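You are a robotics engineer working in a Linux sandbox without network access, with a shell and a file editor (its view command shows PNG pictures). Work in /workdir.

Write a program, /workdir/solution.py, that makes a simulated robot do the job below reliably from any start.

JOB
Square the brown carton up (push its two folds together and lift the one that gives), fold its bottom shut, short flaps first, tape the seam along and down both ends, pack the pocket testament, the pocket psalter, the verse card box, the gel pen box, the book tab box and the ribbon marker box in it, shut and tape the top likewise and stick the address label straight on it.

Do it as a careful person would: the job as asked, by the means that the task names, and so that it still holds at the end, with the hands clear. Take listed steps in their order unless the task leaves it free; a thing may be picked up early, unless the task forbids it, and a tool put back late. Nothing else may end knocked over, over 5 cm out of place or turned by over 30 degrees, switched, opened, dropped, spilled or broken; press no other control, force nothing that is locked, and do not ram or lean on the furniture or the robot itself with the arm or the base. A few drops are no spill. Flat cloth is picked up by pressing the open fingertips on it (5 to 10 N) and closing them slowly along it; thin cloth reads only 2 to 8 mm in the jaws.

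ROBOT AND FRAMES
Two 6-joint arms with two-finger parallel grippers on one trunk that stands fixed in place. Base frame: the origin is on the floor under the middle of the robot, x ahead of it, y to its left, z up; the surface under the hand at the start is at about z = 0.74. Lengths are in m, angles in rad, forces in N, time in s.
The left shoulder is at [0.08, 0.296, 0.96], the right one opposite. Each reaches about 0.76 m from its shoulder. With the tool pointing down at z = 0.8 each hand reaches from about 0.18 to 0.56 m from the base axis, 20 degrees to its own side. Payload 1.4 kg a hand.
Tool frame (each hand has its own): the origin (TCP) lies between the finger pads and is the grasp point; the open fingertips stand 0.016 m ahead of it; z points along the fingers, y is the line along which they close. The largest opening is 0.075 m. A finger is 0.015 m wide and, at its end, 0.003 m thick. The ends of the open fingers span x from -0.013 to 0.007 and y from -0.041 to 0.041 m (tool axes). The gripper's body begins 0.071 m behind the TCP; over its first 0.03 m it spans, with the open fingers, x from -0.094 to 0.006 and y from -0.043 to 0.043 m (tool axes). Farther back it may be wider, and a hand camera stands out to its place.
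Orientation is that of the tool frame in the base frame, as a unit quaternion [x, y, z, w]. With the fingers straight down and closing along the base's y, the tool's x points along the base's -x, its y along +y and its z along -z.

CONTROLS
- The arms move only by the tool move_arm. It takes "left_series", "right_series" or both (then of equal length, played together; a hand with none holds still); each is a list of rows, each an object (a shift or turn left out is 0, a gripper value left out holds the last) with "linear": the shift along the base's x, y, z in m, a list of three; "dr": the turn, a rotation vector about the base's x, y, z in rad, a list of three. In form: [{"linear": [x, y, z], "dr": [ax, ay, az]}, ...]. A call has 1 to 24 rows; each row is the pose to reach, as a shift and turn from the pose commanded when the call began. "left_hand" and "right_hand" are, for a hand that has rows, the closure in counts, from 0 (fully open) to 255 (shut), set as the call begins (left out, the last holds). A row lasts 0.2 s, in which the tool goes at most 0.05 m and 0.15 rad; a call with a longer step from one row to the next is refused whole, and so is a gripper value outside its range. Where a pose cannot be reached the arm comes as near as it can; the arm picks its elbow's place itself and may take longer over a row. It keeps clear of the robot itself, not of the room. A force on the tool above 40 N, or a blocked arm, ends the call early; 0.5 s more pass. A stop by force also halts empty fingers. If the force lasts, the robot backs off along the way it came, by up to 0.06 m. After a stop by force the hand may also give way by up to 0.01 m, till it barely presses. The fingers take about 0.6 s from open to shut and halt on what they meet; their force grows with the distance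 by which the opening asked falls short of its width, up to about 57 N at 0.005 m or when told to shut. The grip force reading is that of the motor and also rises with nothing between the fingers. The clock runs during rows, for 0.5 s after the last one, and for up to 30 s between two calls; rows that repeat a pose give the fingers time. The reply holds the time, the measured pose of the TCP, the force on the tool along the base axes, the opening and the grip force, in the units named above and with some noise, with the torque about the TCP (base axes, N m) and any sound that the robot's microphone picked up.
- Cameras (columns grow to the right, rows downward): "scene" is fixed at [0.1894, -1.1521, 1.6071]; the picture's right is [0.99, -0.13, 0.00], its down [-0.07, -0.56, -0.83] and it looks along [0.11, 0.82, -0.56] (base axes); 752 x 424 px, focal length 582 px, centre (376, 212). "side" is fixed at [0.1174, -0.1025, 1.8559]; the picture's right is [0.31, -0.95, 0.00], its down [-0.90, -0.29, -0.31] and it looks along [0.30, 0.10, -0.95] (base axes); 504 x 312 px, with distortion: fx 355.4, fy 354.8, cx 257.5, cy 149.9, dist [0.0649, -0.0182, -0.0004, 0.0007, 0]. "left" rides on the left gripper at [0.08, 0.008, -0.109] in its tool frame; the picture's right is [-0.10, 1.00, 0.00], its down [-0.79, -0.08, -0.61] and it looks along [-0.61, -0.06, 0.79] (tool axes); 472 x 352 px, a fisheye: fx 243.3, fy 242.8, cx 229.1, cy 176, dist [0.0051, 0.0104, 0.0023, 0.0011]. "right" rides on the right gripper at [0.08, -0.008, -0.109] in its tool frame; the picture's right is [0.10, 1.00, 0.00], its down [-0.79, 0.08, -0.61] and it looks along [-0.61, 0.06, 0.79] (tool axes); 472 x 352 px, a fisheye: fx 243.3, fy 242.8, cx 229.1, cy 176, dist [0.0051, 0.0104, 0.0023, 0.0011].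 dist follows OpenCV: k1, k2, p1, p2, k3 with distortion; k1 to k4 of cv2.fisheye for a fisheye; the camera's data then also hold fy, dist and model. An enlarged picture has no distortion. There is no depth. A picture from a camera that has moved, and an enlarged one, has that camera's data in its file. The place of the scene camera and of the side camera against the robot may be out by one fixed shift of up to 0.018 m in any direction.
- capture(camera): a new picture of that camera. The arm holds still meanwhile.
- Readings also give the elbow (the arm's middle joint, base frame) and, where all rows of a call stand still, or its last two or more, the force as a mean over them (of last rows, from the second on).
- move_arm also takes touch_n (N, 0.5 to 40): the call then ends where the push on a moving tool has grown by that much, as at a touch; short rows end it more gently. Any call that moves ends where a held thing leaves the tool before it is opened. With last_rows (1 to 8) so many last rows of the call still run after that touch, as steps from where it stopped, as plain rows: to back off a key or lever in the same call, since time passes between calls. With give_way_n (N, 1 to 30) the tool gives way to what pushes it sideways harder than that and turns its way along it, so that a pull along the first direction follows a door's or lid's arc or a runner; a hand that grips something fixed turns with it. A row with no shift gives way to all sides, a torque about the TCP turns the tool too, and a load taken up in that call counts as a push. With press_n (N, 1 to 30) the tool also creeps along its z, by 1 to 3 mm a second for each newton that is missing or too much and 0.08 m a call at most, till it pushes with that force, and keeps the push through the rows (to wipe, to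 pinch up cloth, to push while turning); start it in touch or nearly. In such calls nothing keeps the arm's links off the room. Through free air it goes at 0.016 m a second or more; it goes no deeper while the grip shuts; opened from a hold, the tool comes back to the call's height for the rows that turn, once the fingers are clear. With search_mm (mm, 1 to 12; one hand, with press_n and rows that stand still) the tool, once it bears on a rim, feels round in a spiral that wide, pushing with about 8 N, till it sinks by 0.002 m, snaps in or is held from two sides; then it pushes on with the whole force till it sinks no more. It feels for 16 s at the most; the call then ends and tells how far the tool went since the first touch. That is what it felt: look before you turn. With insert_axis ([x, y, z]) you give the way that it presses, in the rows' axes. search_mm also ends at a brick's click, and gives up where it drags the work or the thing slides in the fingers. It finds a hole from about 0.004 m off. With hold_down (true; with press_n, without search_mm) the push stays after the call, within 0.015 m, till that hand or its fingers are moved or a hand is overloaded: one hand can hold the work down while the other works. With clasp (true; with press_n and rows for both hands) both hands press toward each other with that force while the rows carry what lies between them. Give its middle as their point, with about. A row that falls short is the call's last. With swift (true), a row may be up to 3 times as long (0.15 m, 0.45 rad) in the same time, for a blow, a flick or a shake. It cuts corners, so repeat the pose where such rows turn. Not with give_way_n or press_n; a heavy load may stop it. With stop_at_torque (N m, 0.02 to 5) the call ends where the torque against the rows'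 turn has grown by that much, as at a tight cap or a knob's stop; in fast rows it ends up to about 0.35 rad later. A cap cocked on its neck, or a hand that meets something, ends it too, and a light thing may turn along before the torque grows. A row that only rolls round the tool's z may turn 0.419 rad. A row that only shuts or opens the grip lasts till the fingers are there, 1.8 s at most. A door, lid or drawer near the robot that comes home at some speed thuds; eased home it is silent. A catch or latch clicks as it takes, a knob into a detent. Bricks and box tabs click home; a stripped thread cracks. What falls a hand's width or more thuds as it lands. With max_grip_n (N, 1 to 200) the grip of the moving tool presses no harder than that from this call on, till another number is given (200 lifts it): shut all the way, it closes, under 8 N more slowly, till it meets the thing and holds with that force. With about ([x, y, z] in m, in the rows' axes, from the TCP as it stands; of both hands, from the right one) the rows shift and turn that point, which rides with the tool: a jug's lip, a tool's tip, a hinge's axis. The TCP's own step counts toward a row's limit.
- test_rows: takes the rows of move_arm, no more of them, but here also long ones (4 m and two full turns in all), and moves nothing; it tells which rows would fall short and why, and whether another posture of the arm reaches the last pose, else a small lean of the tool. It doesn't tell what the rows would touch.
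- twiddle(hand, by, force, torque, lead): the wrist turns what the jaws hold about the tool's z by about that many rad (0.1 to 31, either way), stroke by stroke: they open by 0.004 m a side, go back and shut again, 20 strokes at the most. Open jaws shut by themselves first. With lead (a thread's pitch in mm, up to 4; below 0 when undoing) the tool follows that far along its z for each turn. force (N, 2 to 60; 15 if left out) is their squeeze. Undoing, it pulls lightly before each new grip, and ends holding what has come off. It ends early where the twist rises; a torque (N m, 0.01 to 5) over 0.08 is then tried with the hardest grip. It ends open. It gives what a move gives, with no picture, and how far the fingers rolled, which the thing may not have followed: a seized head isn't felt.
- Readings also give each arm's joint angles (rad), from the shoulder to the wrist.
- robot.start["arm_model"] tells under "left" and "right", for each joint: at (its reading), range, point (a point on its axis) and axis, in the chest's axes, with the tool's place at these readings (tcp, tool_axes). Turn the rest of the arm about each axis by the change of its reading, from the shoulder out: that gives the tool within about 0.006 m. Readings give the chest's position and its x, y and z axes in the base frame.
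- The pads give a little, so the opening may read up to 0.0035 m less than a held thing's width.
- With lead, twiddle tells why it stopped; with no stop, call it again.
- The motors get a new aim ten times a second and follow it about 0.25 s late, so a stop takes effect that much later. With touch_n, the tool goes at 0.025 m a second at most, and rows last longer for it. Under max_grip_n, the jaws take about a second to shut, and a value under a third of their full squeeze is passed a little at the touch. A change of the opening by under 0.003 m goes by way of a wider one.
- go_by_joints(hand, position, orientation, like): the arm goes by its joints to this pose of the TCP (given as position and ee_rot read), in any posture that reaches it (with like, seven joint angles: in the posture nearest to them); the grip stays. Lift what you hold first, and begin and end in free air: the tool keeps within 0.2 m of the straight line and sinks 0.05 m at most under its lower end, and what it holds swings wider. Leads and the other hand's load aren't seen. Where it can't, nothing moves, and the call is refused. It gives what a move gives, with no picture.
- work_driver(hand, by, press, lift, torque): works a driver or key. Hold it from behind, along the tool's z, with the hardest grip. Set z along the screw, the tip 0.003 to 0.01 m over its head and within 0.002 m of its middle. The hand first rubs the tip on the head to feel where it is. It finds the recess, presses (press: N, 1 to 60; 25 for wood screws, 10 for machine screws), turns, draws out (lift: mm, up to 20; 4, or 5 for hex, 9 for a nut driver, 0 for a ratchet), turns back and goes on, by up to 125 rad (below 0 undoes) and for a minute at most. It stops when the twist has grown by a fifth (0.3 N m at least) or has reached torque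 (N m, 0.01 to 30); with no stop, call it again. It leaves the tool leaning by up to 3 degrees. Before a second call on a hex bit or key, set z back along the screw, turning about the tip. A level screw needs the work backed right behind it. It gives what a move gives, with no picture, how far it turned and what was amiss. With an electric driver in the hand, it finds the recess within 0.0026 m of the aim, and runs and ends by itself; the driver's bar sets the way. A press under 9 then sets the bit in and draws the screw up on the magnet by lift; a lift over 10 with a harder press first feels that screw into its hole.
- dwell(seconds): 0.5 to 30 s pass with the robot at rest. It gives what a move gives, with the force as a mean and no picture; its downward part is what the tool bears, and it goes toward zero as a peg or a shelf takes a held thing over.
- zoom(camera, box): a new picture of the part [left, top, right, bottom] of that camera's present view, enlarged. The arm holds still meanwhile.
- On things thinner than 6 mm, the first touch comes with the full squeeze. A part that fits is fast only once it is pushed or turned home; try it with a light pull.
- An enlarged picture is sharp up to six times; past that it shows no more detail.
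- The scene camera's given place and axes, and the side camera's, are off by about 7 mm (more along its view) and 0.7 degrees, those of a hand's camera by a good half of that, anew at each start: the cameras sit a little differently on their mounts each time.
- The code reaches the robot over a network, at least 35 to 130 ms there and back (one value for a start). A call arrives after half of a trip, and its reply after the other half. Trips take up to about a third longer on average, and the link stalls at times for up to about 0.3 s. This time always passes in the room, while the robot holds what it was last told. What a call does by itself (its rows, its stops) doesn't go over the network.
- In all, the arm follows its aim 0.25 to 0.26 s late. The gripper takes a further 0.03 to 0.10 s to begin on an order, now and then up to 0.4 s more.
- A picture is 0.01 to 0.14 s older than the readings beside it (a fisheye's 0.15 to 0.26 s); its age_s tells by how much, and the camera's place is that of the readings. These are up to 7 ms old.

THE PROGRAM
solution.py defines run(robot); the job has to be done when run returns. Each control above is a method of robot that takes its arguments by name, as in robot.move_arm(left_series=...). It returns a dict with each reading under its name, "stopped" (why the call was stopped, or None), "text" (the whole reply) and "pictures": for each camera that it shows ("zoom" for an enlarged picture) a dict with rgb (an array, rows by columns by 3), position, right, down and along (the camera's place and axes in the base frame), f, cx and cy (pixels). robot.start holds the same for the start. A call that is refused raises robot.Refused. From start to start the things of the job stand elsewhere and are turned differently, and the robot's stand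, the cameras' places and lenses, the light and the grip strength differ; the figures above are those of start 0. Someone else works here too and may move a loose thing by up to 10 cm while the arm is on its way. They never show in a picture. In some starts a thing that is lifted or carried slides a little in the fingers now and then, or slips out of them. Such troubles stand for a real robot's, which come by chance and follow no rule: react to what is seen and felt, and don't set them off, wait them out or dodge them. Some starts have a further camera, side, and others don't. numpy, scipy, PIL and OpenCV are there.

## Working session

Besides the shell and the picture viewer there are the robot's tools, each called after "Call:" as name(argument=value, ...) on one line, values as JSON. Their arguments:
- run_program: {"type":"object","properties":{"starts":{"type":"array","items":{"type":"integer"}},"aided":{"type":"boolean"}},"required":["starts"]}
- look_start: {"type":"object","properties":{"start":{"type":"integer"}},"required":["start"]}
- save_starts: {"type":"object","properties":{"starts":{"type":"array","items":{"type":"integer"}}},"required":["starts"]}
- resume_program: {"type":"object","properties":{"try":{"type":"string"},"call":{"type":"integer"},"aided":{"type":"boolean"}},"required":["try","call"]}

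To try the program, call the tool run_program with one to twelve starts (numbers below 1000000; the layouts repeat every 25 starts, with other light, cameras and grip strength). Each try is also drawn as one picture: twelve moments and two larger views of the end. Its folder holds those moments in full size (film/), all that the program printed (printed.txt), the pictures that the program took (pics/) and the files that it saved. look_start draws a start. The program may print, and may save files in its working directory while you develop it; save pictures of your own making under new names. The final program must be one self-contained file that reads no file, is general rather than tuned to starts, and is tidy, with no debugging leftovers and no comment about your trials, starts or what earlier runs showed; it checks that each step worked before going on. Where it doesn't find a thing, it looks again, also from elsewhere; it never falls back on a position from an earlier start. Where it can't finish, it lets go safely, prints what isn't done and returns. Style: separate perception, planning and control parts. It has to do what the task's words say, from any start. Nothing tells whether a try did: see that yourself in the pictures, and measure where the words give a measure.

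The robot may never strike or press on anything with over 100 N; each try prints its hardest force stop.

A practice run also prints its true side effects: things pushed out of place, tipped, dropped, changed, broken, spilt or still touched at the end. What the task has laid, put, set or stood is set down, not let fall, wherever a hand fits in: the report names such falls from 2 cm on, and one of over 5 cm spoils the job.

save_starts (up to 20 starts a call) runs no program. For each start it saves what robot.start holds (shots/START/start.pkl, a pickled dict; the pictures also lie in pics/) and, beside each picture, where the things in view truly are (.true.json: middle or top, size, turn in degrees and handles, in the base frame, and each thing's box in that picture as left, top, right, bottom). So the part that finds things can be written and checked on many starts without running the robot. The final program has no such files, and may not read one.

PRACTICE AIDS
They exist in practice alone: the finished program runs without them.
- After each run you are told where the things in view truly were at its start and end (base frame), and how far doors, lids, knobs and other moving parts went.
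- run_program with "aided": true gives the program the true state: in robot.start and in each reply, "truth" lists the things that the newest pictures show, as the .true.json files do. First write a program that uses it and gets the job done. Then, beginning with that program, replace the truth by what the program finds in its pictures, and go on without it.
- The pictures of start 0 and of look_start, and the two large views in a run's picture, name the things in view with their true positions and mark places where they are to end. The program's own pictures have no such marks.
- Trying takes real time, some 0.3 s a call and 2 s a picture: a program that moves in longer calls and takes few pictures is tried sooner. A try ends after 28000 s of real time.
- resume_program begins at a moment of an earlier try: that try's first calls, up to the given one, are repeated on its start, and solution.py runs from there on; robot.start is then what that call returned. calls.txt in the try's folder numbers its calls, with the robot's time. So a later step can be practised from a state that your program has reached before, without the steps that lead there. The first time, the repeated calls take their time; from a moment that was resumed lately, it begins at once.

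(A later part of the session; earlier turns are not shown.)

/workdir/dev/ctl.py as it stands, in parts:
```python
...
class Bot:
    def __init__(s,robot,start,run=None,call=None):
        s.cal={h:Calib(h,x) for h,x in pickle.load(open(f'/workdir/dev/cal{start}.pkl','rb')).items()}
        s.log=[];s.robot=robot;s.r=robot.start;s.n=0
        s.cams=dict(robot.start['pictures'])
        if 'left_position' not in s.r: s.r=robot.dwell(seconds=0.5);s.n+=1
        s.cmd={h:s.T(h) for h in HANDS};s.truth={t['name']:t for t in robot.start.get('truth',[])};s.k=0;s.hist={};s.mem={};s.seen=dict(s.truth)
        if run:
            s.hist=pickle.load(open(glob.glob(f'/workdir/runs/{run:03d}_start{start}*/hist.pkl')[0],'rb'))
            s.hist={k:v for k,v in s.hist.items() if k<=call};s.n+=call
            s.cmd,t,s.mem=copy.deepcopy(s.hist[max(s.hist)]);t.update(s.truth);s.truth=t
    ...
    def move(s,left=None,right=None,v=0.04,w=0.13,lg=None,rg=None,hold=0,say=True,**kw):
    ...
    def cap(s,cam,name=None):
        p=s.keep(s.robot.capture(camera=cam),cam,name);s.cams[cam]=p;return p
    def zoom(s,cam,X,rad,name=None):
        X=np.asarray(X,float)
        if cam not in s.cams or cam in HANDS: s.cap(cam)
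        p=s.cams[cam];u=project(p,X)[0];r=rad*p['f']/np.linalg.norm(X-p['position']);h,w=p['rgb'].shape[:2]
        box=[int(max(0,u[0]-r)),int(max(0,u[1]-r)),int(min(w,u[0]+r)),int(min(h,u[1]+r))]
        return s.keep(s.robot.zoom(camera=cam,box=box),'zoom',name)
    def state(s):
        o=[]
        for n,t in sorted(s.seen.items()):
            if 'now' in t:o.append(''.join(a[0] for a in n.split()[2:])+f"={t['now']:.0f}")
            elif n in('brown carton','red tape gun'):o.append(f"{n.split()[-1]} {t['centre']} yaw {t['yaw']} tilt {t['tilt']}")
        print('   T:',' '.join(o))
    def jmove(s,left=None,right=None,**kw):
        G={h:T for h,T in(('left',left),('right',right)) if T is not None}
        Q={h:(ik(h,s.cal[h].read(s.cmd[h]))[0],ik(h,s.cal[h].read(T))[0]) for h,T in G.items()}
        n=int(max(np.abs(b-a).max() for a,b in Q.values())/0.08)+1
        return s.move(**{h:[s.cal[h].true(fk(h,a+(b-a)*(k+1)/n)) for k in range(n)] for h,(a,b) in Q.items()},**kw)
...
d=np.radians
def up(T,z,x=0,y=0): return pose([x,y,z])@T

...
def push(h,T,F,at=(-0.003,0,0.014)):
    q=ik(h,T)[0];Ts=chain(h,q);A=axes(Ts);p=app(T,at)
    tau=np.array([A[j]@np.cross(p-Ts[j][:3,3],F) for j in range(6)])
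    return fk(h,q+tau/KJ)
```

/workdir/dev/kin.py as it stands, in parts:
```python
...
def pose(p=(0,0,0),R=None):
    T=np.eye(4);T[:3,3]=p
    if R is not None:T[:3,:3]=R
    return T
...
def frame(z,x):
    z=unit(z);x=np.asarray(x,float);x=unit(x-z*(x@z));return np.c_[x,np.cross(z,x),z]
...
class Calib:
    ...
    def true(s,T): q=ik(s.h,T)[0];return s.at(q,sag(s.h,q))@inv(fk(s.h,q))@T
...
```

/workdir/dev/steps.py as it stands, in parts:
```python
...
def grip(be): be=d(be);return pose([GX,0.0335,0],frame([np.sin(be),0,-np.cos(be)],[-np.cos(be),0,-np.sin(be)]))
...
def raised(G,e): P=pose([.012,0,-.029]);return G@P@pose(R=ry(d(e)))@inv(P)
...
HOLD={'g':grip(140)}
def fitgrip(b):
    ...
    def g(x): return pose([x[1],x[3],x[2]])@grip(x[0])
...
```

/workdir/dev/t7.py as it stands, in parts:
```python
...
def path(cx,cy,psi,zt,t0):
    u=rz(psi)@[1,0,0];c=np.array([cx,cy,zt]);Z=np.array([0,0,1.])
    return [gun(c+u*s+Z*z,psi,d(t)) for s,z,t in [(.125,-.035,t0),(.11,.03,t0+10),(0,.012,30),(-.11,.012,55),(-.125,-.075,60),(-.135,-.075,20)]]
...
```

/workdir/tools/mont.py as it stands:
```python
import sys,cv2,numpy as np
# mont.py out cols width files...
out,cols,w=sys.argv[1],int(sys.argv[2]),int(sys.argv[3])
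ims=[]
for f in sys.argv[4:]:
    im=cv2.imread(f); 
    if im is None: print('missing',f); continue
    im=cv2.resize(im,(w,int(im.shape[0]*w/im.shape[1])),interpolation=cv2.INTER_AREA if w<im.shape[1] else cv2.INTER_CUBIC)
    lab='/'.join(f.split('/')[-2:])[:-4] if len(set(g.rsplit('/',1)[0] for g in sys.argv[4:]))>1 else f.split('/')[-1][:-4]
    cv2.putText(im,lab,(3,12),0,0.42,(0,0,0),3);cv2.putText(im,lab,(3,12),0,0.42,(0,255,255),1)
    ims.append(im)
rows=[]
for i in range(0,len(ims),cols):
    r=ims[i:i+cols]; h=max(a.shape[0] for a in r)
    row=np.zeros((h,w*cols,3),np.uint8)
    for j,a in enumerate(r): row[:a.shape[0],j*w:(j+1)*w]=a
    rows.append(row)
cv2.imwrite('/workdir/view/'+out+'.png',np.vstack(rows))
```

Call:
resume_program(try="036_start10", call=117, aided=true)

```text
start 10: the program ran to its end; ended at 293 s after 23 calls; force stops 0; side effects: kit carton back bottom is still touched; kit gun is still touched; picture: runs/037_start10/film.png
truly, at the start (base frame, m): brown carton middle [0.387, -0.009, 0.742], turned -100.0 degrees; pocket testament middle [0.304, 0.186, 0.752], turned -78.0 degrees; brown carton inside top [0.343, -0.001, 0.818], turned -100.0 degrees; pocket psalter middle [0.255, 0.299, 0.749], turned 80.0 degrees; verse card box middle [0.423, 0.167, 0.752], turned -91.0 degrees; gel pen box middle [0.547, 0.259, 0.751], turned -179.0 degrees; book tab box middle [0.431, 0.303, 0.75], turned -149.0 degrees; ribbon marker box middle [0.648, 0.311, 0.75], turned -68.0 degrees; address label middle [0.446, -0.493, 0.815], turned -92.0 degrees; brown carton back bottom flap middle [0.274, -0.142, 0.751], turned to 0.0 degrees (shut 90.0, open 0.0); brown carton front bottom flap middle [0.3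, 0.006, 0.742], turned to 0.0 degrees (shut 90.0, open 0.0); brown carton left bottom flap middle [0.309, 0.04, 0.748], turned to 0.0 degrees (shut 90.0, open 0.0); brown carton right bottom flap middle [0.272, -0.177, 0.744], turned to -0.0 degrees (shut 90.0, open 0.0); brown carton back wall middle [0.362, -0.157, 0.751], turned to 178.0 degrees (shut 90.0, open 0.0); brown carton left wall middle [0.393, 0.026, 0.748], turned to 2.0 degrees (shut 90.0, open 0.0); brown carton right wall middle [0.356, -0.192, 0.744], turned to 2.0 degrees (shut 90.0, open 0.0)
truly, at the end (base frame, m): brown carton middle [0.311, -0.017, 0.866], turned -100.0 degrees; pocket testament middle [0.304, 0.186, 0.752], turned -78.0 degrees; brown carton inside top [0.387, -0.029, 0.911], turned -100.0 degrees; pocket psalter middle [0.255, 0.299, 0.749], turned 80.0 degrees; verse card box middle [0.423, 0.167, 0.752], turned -91.0 degrees; gel pen box middle [0.547, 0.259, 0.751], turned -179.0 degrees; book tab box middle [0.431, 0.303, 0.75], turned -149.0 degrees; ribbon marker box middle [0.648, 0.311, 0.75], turned -68.0 degrees; address label middle [0.446, -0.493, 0.815], turned -92.0 degrees; brown carton left bottom flap middle [0.398, 0.041, 0.913], turned to 90.0 degrees (shut 90.0, open 0.0); brown carton back bottom flap middle [0.424, -0.041, 0.917], turned to 90.3 degrees (shut 90.0, open 0.0); brown carton left wall middle [0.405, 0.078, 0.866], turned to 88.0 degrees (shut 90.0, open 0.0); brown carton front bottom flap middle [0.349, -0.023, 0.917], turned to 90.1 degrees (shut 90.0, open 0.0); brown carton back wall middle [0.462, -0.047, 0.866], turned to 92.0 degrees (shut 90.0, open 0.0); red tape gun middle [0.442, -0.19, 1.062], turned 79.0 degrees; brown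 carton right bottom flap middle [0.375, -0.105, 0.913], turned to 90.0 degrees (shut 90.0, open 0.0)
truly, parts that move: brown carton back bottom flap turns from 90 (shut) to 0 (open) degrees: 0 at the start, 0 to 90.3 on the way, 90.3 at the end; brown carton front bottom flap turns from 90 (shut) to 0 (open) degrees: 0 at the start, 0 to 90.3 on the way, 90.1 at the end; brown carton left bottom flap turns from 90 (shut) to 0 (open) degrees: 0 at the start, 0 to 90 on the way, 90 at the end; brown carton right bottom flap turns from 90 (shut) to 0 (open) degrees: -0 at the start, -0 to 90 on the way, 90 at the end; brown carton back wall turns from 90 (shut) to 0 (open) degrees: 178 at the start, 91.4 to 178 on the way, 92 at the end; brown carton left wall turns from 90 (shut) to 0 (open) degrees: 2 at the start, 2 to 88.6 on the way, 88 at the end; brown carton right wall turns from 90 (shut) to 0 (open) degrees: 2 at the start, 2 to 2 on the way, 2 at the end
-0.2 0.05 35 (0, 0, 0) [-0.9  2.5 -7.4]   roller [ 0.0022 -0.2019  0.0496] tilt 34.4 axis [1.     0.0002 0.0052]
0 0.04 40 (0, 0, 0) [-1.6 -1.6 -6.4]   roller [-0.0016  0.0014  0.041 ] tilt 39.9 axis [0.9999 0.009  0.0065]
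   TEXT ['heard: rip']
0 0.012 40 (0, 0, 0) [2.8 0.9 1.4]   roller [0.0069 0.0091 0.0217] tilt 41.2 axis [0.9997 0.0024 0.0237]
0 0.012 40 (0, 0, -2) [-2.1  0.2 -4.3]   roller [0.008  0.0075 0.0205] tilt 41.3 axis [ 0.9998 -0.0023  0.0197]
0 0.012 40 (0, 0, -4) [-2.4 -1.1 -2.6]   roller [0.0065 0.0079 0.0187] tilt 41.4 axis [ 0.9999 -0.0041  0.0142]
0 0.012 40 (0, 0, -6) [1.4 0.2 6.2]   roller [0.0068 0.0063 0.0162] tilt 41.1 axis [ 0.9999 -0.0055  0.0141]
0 0.025 40 (0, 0, 0) [-1.7 -1.3 -7.9]   roller [0.0036 0.0027 0.0281] tilt 40.3 axis [0.9999 0.0041 0.0121]
-0.06 0.025 45 (0, 0, 0) [-0.9  1.  -6.2]   roller [ 0.0066 -0.0609  0.0279] tilt 44.8 axis [ 0.9999 -0.0088  0.012 ]
   TEXT ['heard: snap, rip']
-0.06 0.012 45 (0, 0, -6) [-0.9 -1.6  5.3]   roller [ 0.0007 -0.0543  0.0156] tilt 45.9 axis [ 1.     -0.0026 -0.0008]
-0.06 0.03 45 (0, 0, 0) [-2.2 -0.1 -7.8]   roller [ 0.0042 -0.0582  0.0301] tilt 44.8 axis [0.9999 0.0063 0.0153]
-0.14 0.03 60 (0, 0, 0) [ 0.9 -1.7 -1.4]   roller [ 0.0036 -0.143   0.0257] tilt 59.2 axis [ 1.     -0.0053  0.0066]
-0.135 -0.008 70 (0, 0, 0) [-0.4  1.5 -2.8]   roller [ 0.0031 -0.1362 -0.0115] tilt 69.4 axis [ 1.     -0.0081 -0.001 ]
   TEXT ['heard: snap, rip']
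-0.125 -0.008 70 (0, 5, 0) [-0.6 -8.7 -3.6]   roller [ 0.0097 -0.1287 -0.0137] tilt 68.6 axis [ 0.9993 -0.0062  0.0362]
   TEXT ['heard: rip']
-0.125 -0.055 70 (0, 5, 0) [ 0.3 -3.8 -1.2]   roller [ 0.0058 -0.1286 -0.0602] tilt 68.6 axis [ 0.9996 -0.0008  0.0267]
-0.125 -0.055 50 (0, 5, 0) [-1.  -5.3 -7.4]   roller [ 0.0021 -0.1267 -0.0564] tilt 49.4 axis [0.9997 0.0148 0.0178]
   TEXT ['heard: snap']
-0.125 -0.055 40 (0, 5, 0) [-1.4 -7.8 -4.7]   roller [ 0.0114 -0.1264 -0.0521] tilt 39.6 axis [0.9993 0.0037 0.0365]
-0.15 -0.05 20 (0, 0, 0) [-2.7 -1.6 -7.9]   roller [ 0.0076 -0.1484 -0.0478] tilt 20.0 axis [0.9997 0.0108 0.0218]
-0.15 0 20 (0, 0, 0) [-2.1  1.  -6.4]   roller [ 0.0853 -0.1482  0.0017] tilt 20.3 axis [ 0.9999 -0.0001  0.013 ]
```

```bash
cd /workdir; tools/v 2 600; head -4 runs/037*/printed.txt
```

```text
-0.2 0.05 35 (0, 0, 0) [-0.9  2.5 -7.4]   roller [ 0.0022 -0.2019  0.0496] tilt 34.4 axis [1.     0.0002 0.0052]
0 0.04 40 (0, 0, 0) [-1.6 -1.6 -6.4]   roller [-0.0016  0.0014  0.041 ] tilt 39.9 axis [0.9999 0.009  0.0065]
   TEXT ['heard: rip']
0 0.012 40 (0, 0, 0) [2.8 0.9 1.4]   roller [0.0069 0.0091 0.0217] tilt 41.2 axis [0.9997 0.0024 0.0237]
```

View /workdir/view/a.png

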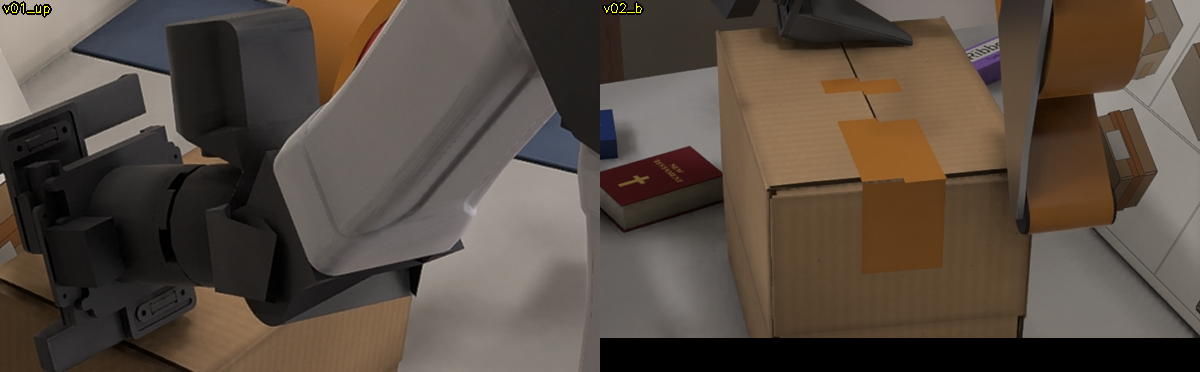

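```bash
cd /workdir
python3 tools/mont.py a 2 700 runs/003_start0/z_sheet2.png runs/003_start0/z_label.png runs/004_start0/s4.png runs/004_start0/s5.png
python3 - <<'E'
import json,glob
for s in range(25):
    T={}
    for f in glob.glob(f'/workdir/shots/{s}/pics/*.true.json'):
        t=json.load(open(f));t=t['things'] if isinstance(t,dict) and 'things' in t else t
        for a in t:T[a['name']]=a
    print(s,*[(T[n]['centre'][:2],T[n]['yaw']) if n in T else None for n in ('brown carton','red tape gun','address label')])
print(T['address label'],[n for n in T])
E
```

```text
0 ([0.335, 0.068], -89.0) None ([0.327, -0.439], -94.0)
1 ([0.411, 0.121], -100.0) None ([0.335, -0.375], -90.0)
2 ([0.424, 0.054], -81.0) None ([0.394, -0.435], -97.0)
3 ([0.32, -0.058], -87.0) None ([0.255, -0.53], -88.0)
4 ([0.387, 0.07], -90.0) None ([0.335, -0.425], -90.0)
5 ([0.386, -0.017], -73.0) None ([0.355, -0.492], -87.0)
6 ([0.382, 0.036], -86.0) None ([0.369, -0.478], -94.0)
7 ([0.483, 0.02], -89.0) None ([0.439, -0.492], -87.0)
8 ([0.386, 0.007], -101.0) None ([0.405, -0.535], -84.0)
9 ([0.437, -0.03], -90.0) None ([0.385, -0.525], -90.0)
10 ([0.387, -0.009], -100.0) None ([0.446, -0.493], -92.0)
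11 ([0.487, 0.12], -90.0) None ([0.435, -0.375], -90.0)
12 ([0.389, 0.088], -77.0) None ([0.388, -0.429], -101.0)
13 ([0.395, 0.111], -94.0) None ([0.324, -0.387], -92.0)
14 ([0.349, 0.066], -89.0) None ([0.358, -0.441], -85.0)
15 ([0.37, 0.144], -103.0) None ([0.346, -0.389], -88.0)
16 ([0.485, -0.019], -74.0) None ([0.503, -0.534], -90.0)
17 ([0.334, 0.1], -114.0) None ([0.414, -0.385], -97.0)
18 ([0.41, -0.04], -73.0) None ([0.438, -0.534], -85.0)
19 ([0.435, 0.059], -77.0) None ([0.403, -0.443], -83.0)
20 ([0.391, -0.035], -83.0) None ([0.415, -0.531], -98.0)
21 ([0.411, 0.115], -85.0) ([0.43, -0.211], -5.0) ([0.394, -0.394], -93.0)
22 ([0.498, -0.058], -90.0) None ([0.494, -0.53], -101.0)
23 ([0.387, -0.08], -90.0) None ([0.335, -0.575], -90.0)
24 ([0.352, 0.022], -91.0) None ([0.305, -0.494], -93.0)
{'name': 'address label', 'centre': [0.305, -0.494, 0.815], 'size': [0.062, 0.1, 0.0], 'yaw': -93.0, 'tilt': 0, 'foot_top_z': [0.814, 0.816]} ['brown carton', 'pocket testament', 'brown carton inside', 'pocket psalter', 'verse card box', 'gel pen box', 'book tab box', 'ribbon marker box', 'address label', 'brown carton back bottom flap', 'brown carton front bottom flap', 'brown carton left bottom flap', 'brown carton back wall', 'brown carton right bottom flap', 'brown carton left wall', 'brown carton right wall']
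```

View /workdir/view/a.png

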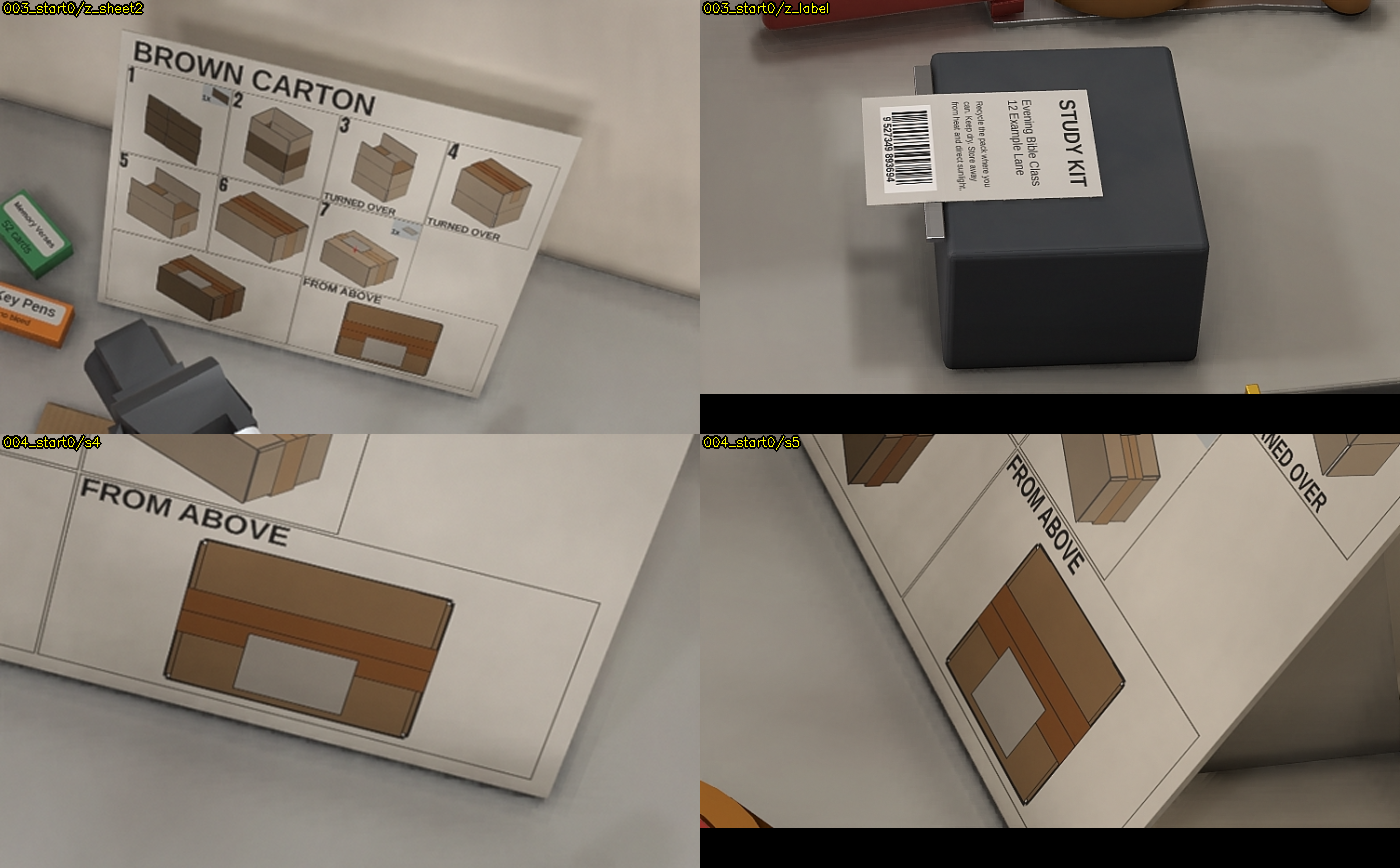

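```bash
cd /workdir; cat >> dev/steps.py <<'E'
def loaded(G,g,F=4.5): return push('right',G@g,np.array([0,0,F]),at=app(inv(g),[-.125,.05,0]))
def putgun(b):
    G=b.mem['G'];g=HOLD['g'];be=b.mem['be'];S=g@inv(grip(be))
    b.jmove(right=loaded(up(raised(G,68),.05),g),say=False)
    b.move(right=loaded(up(raised(G,68),-.003),g),v=.008,hold=2);b.state()
    b.move(rg=255,max_grip_n=12,hold=5,say=False)
    b.move(right=[loaded(raised(G,e),S@grip(20+e*(be-20)/68),2.2) for e in np.arange(64,-1,-4)],v=.015,w=.08,hold=2);b.state()
    b.move(rg=80,max_grip_n=200,hold=2,say=False);b.move(right=up(b.cmd['right'],.12),say=False);b.state()
def pinch(L,x,z,pit): return L@pose([x,0,z],ry(d(pit))@frame([1,0,0],[0,1,0]))@pose([0,0,-.015])
E
cat > solution.py <<'E'
import sys; sys.path.insert(0,'/workdir/dev')
from steps import *
def run(robot):
    b=Bot(robot,10,37,140);B=b.mem['B'];HOLD['g']=b.mem['g']
    b.cap('scene');fitgrip(b);putgun(b)
    t=b.truth['address label'];L=b.mem['L']=pose(t['centre'],rz(d(t['yaw']+90)))
    def look(n):
        b.zoom('scene',app(b.T('right'),[0,0,.03]),0.08,n);print(b.truth['address label'])
    b.jmove(right=pinch(L,-.075,.03,30),rg=150,say=False)
    b.move(right=[pinch(L,-.075,0,30),pinch(L,-.03,0,30)],v=.01,hold=2);look('in')
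    b.move(rg=255,hold=3);look('shut')
    b.move(right=pinch(L,-.03,.02,30),v=.005,hold=2);look('a')
    b.move(right=pinch(L,-.02,.045,30),v=.005,hold=2);look('b')
    b.move(right=pinch(L,-.03,.08,30),v=.005,hold=2);look('c')
    b.move(right=pinch(L,-.05,.12,30),v=.005,hold=2);look('d')
E
tools/dry v
```

```text
('r', array([-11.,  -4.,  25.,  -3., -12.,  -6.]))
('r', array([-11.,  -1.,  35., -15., -12.,  -6.]))
('r', array([-11.,  -1.,  35., -15., -12.,  -6.]))
('r', array([-16.,  -8.,  54.,   8., -10., -15.]))
('r', array([-15.,  13.,  56.,  -0.,  -7., -16.]))
('r', array([-15.,  13.,  56.,  -0.,  -7., -16.]))
('r', array([-15.,  -7.,  42.,  34.,  -6., -16.]))
('r', array([-57.,  19.,  56., -30., -46.,  53.]))
('r', array([-50.,  30.,  50., -40., -41.,  59.]))
('r', array([-50.,  30.,  50., -40., -41.,  59.]))
('r', array([-50.,  25.,  50., -35., -41.,  59.]))
('r', array([-48.,  21.,  48., -29., -40.,  60.]))
('r', array([-50.,  12.,  47., -19., -41.,  59.]))
('r', array([-53.,   3.,  46.,  -7., -43.,  57.]))
dry ok
```

Call:
resume_program(try="037_start10", call=140, aided=true)

```text
start 10: the program ran to its end; ended at 329 s after 21 calls; force stops 0; side effects: kit label is still touched; kit carton back bottom is still touched; picture: runs/038_start10/film.png
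truly, at the start (base frame, m): brown carton middle [0.387, -0.009, 0.742], turned -100.0 degrees; pocket testament middle [0.304, 0.186, 0.752], turned -78.0 degrees; brown carton inside top [0.343, -0.001, 0.818], turned -100.0 degrees; pocket psalter middle [0.255, 0.299, 0.749], turned 80.0 degrees; verse card box middle [0.423, 0.167, 0.752], turned -91.0 degrees; gel pen box middle [0.547, 0.259, 0.751], turned -179.0 degrees; book tab box middle [0.431, 0.303, 0.75], turned -149.0 degrees; ribbon marker box middle [0.648, 0.311, 0.75], turned -68.0 degrees; address label middle [0.446, -0.493, 0.815], turned -92.0 degrees; brown carton back bottom flap middle [0.274, -0.142, 0.751], turned to 0.0 degrees (shut 90.0, open 0.0); brown carton front bottom flap middle [0.3, 0.006, 0.742], turned to 0.0 degrees (shut 90.0, open 0.0); brown carton left bottom flap middle [0.309, 0.04, 0.748], turned to 0.0 degrees (shut 90.0, open 0.0); brown carton right bottom flap middle [0.272, -0.177, 0.744], turned to -0.0 degrees (shut 90.0, open 0.0); brown carton back wall middle [0.362, -0.157, 0.751], turned to 178.0 degrees (shut 90.0, open 0.0); brown carton left wall middle [0.393, 0.026, 0.748], turned to 2.0 degrees (shut 90.0, open 0.0); brown carton right wall middle [0.356, -0.192, 0.744], turned to 2.0 degrees (shut 90.0, open 0.0)
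truly, at the end (base frame, m): brown carton middle [0.311, -0.017, 0.866], turned -100.0 degrees; pocket testament middle [0.304, 0.186, 0.752], turned -78.0 degrees; brown carton inside top [0.386, -0.03, 0.911], turned -100.0 degrees; pocket psalter middle [0.255, 0.299, 0.749], turned 80.0 degrees; verse card box middle [0.423, 0.167, 0.752], turned -91.0 degrees; gel pen box middle [0.547, 0.259, 0.751], turned -179.0 degrees; book tab box middle [0.431, 0.303, 0.75], turned -149.0 degrees; ribbon marker box middle [0.648, 0.311, 0.75], turned -68.0 degrees; address label middle [0.42, -0.492, 0.917], turned -92.0 degrees; brown carton left bottom flap middle [0.397, 0.04, 0.913], turned to 90.0 degrees (shut 90.0, open 0.0); brown carton back bottom flap middle [0.424, -0.042, 0.917], turned to 90.3 degrees (shut 90.0, open 0.0); brown carton left wall middle [0.405, 0.078, 0.866], turned to 87.9 degrees (shut 90.0, open 0.0); brown carton front bottom flap middle [0.348, -0.024, 0.917], turned to 89.8 degrees (shut 90.0, open 0.0); brown carton back wall middle [0.461, -0.048, 0.866], turned to 92.1 degrees (shut 90.0, open 0.0); brown carton right bottom flap middle [0.375, -0.105, 0.913], turned to 90.0 degrees (shut 90.0, open 0.0); brown carton left top flap middle [0.405, 0.077, 0.782], turned to 1.1 degrees (shut 90.0, open 0.0)
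truly, parts that move: brown carton back bottom flap turns from 90 (shut) to 0 (open) degrees: 0 at the start, 0 to 90.3 on the way, 90.3 at the end; brown carton front bottom flap turns from 90 (shut) to 0 (open) degrees: 0 at the start, 0 to 90.3 on the way, 89.8 at the end; brown carton left bottom flap turns from 90 (shut) to 0 (open) degrees: 0 at the start, 0 to 90 on the way, 90 at the end; brown carton right bottom flap turns from 90 (shut) to 0 (open) degrees: -0 at the start, -0 to 90 on the way, 90 at the end; brown carton back wall turns from 90 (shut) to 0 (open) degrees: 178 at the start, 91.7 to 178 on the way, 92.1 at the end; brown carton left wall turns from 90 (shut) to 0 (open) degrees: 2 at the start, 2 to 88.3 on the way, 87.9 at the end; brown carton right wall turns from 90 (shut) to 0 (open) degrees: 2 at the start, 2 to 2 on the way, 2 at the end; brown carton left top flap turns from 90 (shut) to 0 (open) degrees: 1.1 at the start, 1.1 to 1.1 on the way, 1.1 at the end
   grip [131.6624   0.      -0.0068   0.0008] [ 0.1  0.7  0.3  1.  -0.7  0.  -0.7  0.8]
#143 t=298.4 r p=[ 0.503  -0.3673  0.9851] e=[-13.    1.  -21.1] er=[ 0.8  5.3 -0.8] F=[ 0.3  0.7 -1. ] w=0.022
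   T: carton [0.311, -0.017, 0.866] yaw -100.0 tilt 90 bbf=90 bw=92 fbf=90 lbf=90 lw=88 rbf=90 gun [0.552, -0.351, 0.894] yaw -3.0 tilt 68
#146 t=308.6 r p=[ 0.336  -0.3679  0.7669] e=[ 5.9 -0.   2.4] er=[-0.4 -1.4 -0.4] F=[-5.2 -1.3 15.5] w=0.0223
   T: carton [0.311, -0.017, 0.866] yaw -100.0 tilt 90 bbf=90 bw=92 fbf=90 lbf=90 lw=88 rbf=90 gun [0.443, -0.353, 0.773] yaw 1.0 tilt 6
   T: carton [0.311, -0.017, 0.866] yaw -100.0 tilt 90 bbf=90 bw=92 fbf=90 lbf=90 lw=88 rbf=90 gun [0.442, -0.356, 0.769] yaw 0.0 tilt 0
#150 t=317.5 r p=[ 0.4031 -0.4885  0.822 ] e=[ 0.1  3.  -0.5] er=[ 0.1 -0.2  0.4] F=[-2.3  1.9  3.4] w=0.0312
{'name': 'address label', 'centre': [0.446, -0.493, 0.815], 'size': [0.062, 0.1, 0.0], 'yaw': -92.0, 'tilt': 0, 'foot_top_z': [0.814, 0.816]}
#152 t=319.1 r p=[ 0.4047 -0.4891  0.8259] e=[1.7 2.4 3.4] er=[ 0.8 -1.   0.1] F=[-3.4  0.1  3.6] w=0.0002
{'name': 'address label', 'centre': [0.448, -0.493, 0.823], 'size': [0.062, 0.1, 0.0], 'yaw': -92.0, 'tilt': 0, 'foot_top_z': [0.815, 0.832]}
#154 t=321.2 r p=[ 0.4043 -0.4891  0.8418] e=[ 1.3  2.4 -0.7] er=[ 0.3 -0.4 -0. ] F=[ 0.  -2.  -3.6] w=0.0002
{'name': 'address label', 'centre': [0.446, -0.493, 0.831], 'size': [0.062, 0.1, 0.0], 'yaw': -92.0, 'tilt': 18, 'foot_top_z': [0.815, 0.847]}
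#156 t=323.5 r p=[ 0.4139 -0.4913  0.8653] e=[ 0.9  0.5 -2.2] er=[-0.  -0.3  0.2] F=[-0.2 -0.4 -2.8] w=0.0002
{'name': 'address label', 'centre': [0.451, -0.495, 0.843], 'size': [0.062, 0.1, 0.0], 'yaw': -92.0, 'tilt': 35, 'foot_top_z': [0.815, 0.872]}
#158 t=326.1 r p=[ 0.4043 -0.4909  0.8995] e=[ 1.3  0.6 -3. ] er=[ 0.2 -0.1 -0.5] F=[ 1.2  0.2 -3.5] w=0.0002
{'name': 'address label', 'centre': [0.44, -0.493, 0.876], 'size': [0.062, 0.1, 0.0], 'yaw': -92.0, 'tilt': 39, 'foot_top_z': [0.845, 0.906]}
#160 t=329.0 r p=[ 0.384  -0.4903  0.9411] e=[ 0.9  0.5 -1.4] er=[ 0.1  0.  -0.5] F=[ 1.6  0.6 -2.9] w=0.0002
{'name': 'address label', 'centre': [0.42, -0.492, 0.917], 'size': [0.062, 0.1, 0.0], 'yaw': -92.0, 'tilt': 39, 'foot_top_z': [0.887, 0.948]}
```

```bash
cd /workdir; tools/v 3 480
```

```text
(no output)
```

View /workdir/view/a.png

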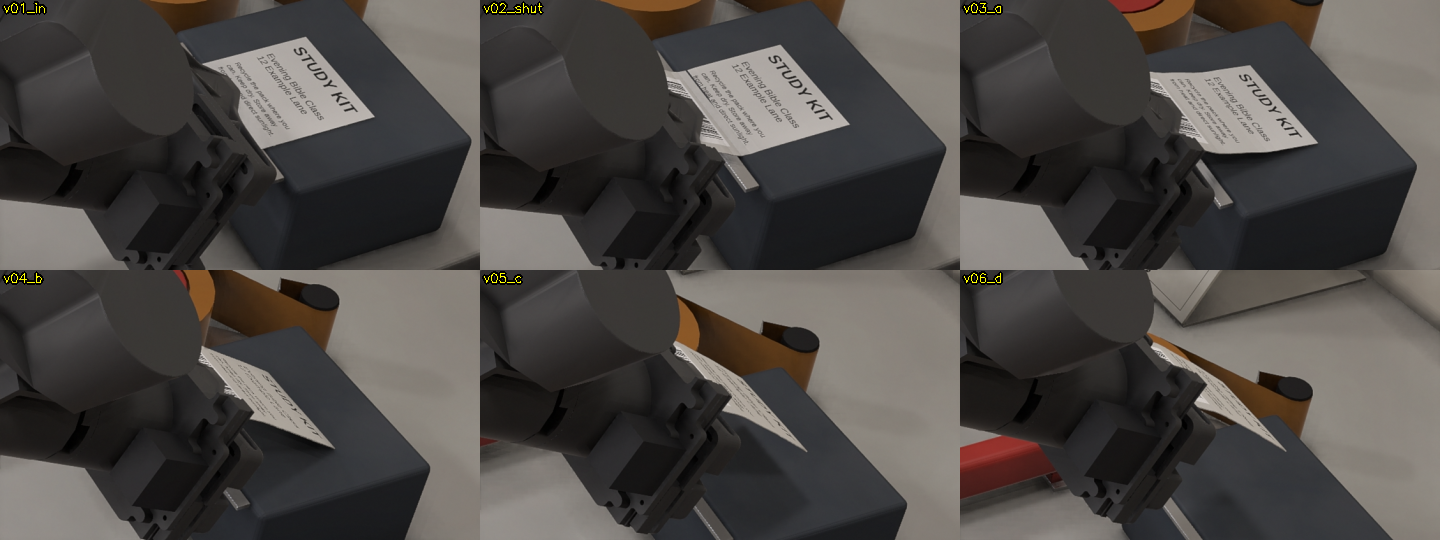

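```bash
cd /workdir; ls; ls dev tools runs
```

```text
dev
pics
runs
shots
solution.py
start0
tools
view
dev:
__pycache__
cal10.pkl
cal4.pkl
ctl.py
kin.py
steps.py
t1.py
t10.py
t11.py
t2.py
t3.py
t4.py
t5.py
t6.py
t7.py
t8.py
t9.py
vis.py

runs:
003_start0
004_start0
005_start4
006_start10
006_start4
007_start10
008_start10
009_start10
010_start10
011_start10
012_start10
013_start10
014_start10
015_start10
016_start10
017_start10
018_start10
019_start10
020_start10
020_start4
021_start10
022_start10
023_start10
024_start10
024_start4
025_start10
026_start10
027_start10
028_start10
029_start10
030_start10
031_start10
032_start10
033_start10
034_start10
035_start10
036_start10
037_start10
038_start10

tools:
dry
mont.py
v
```

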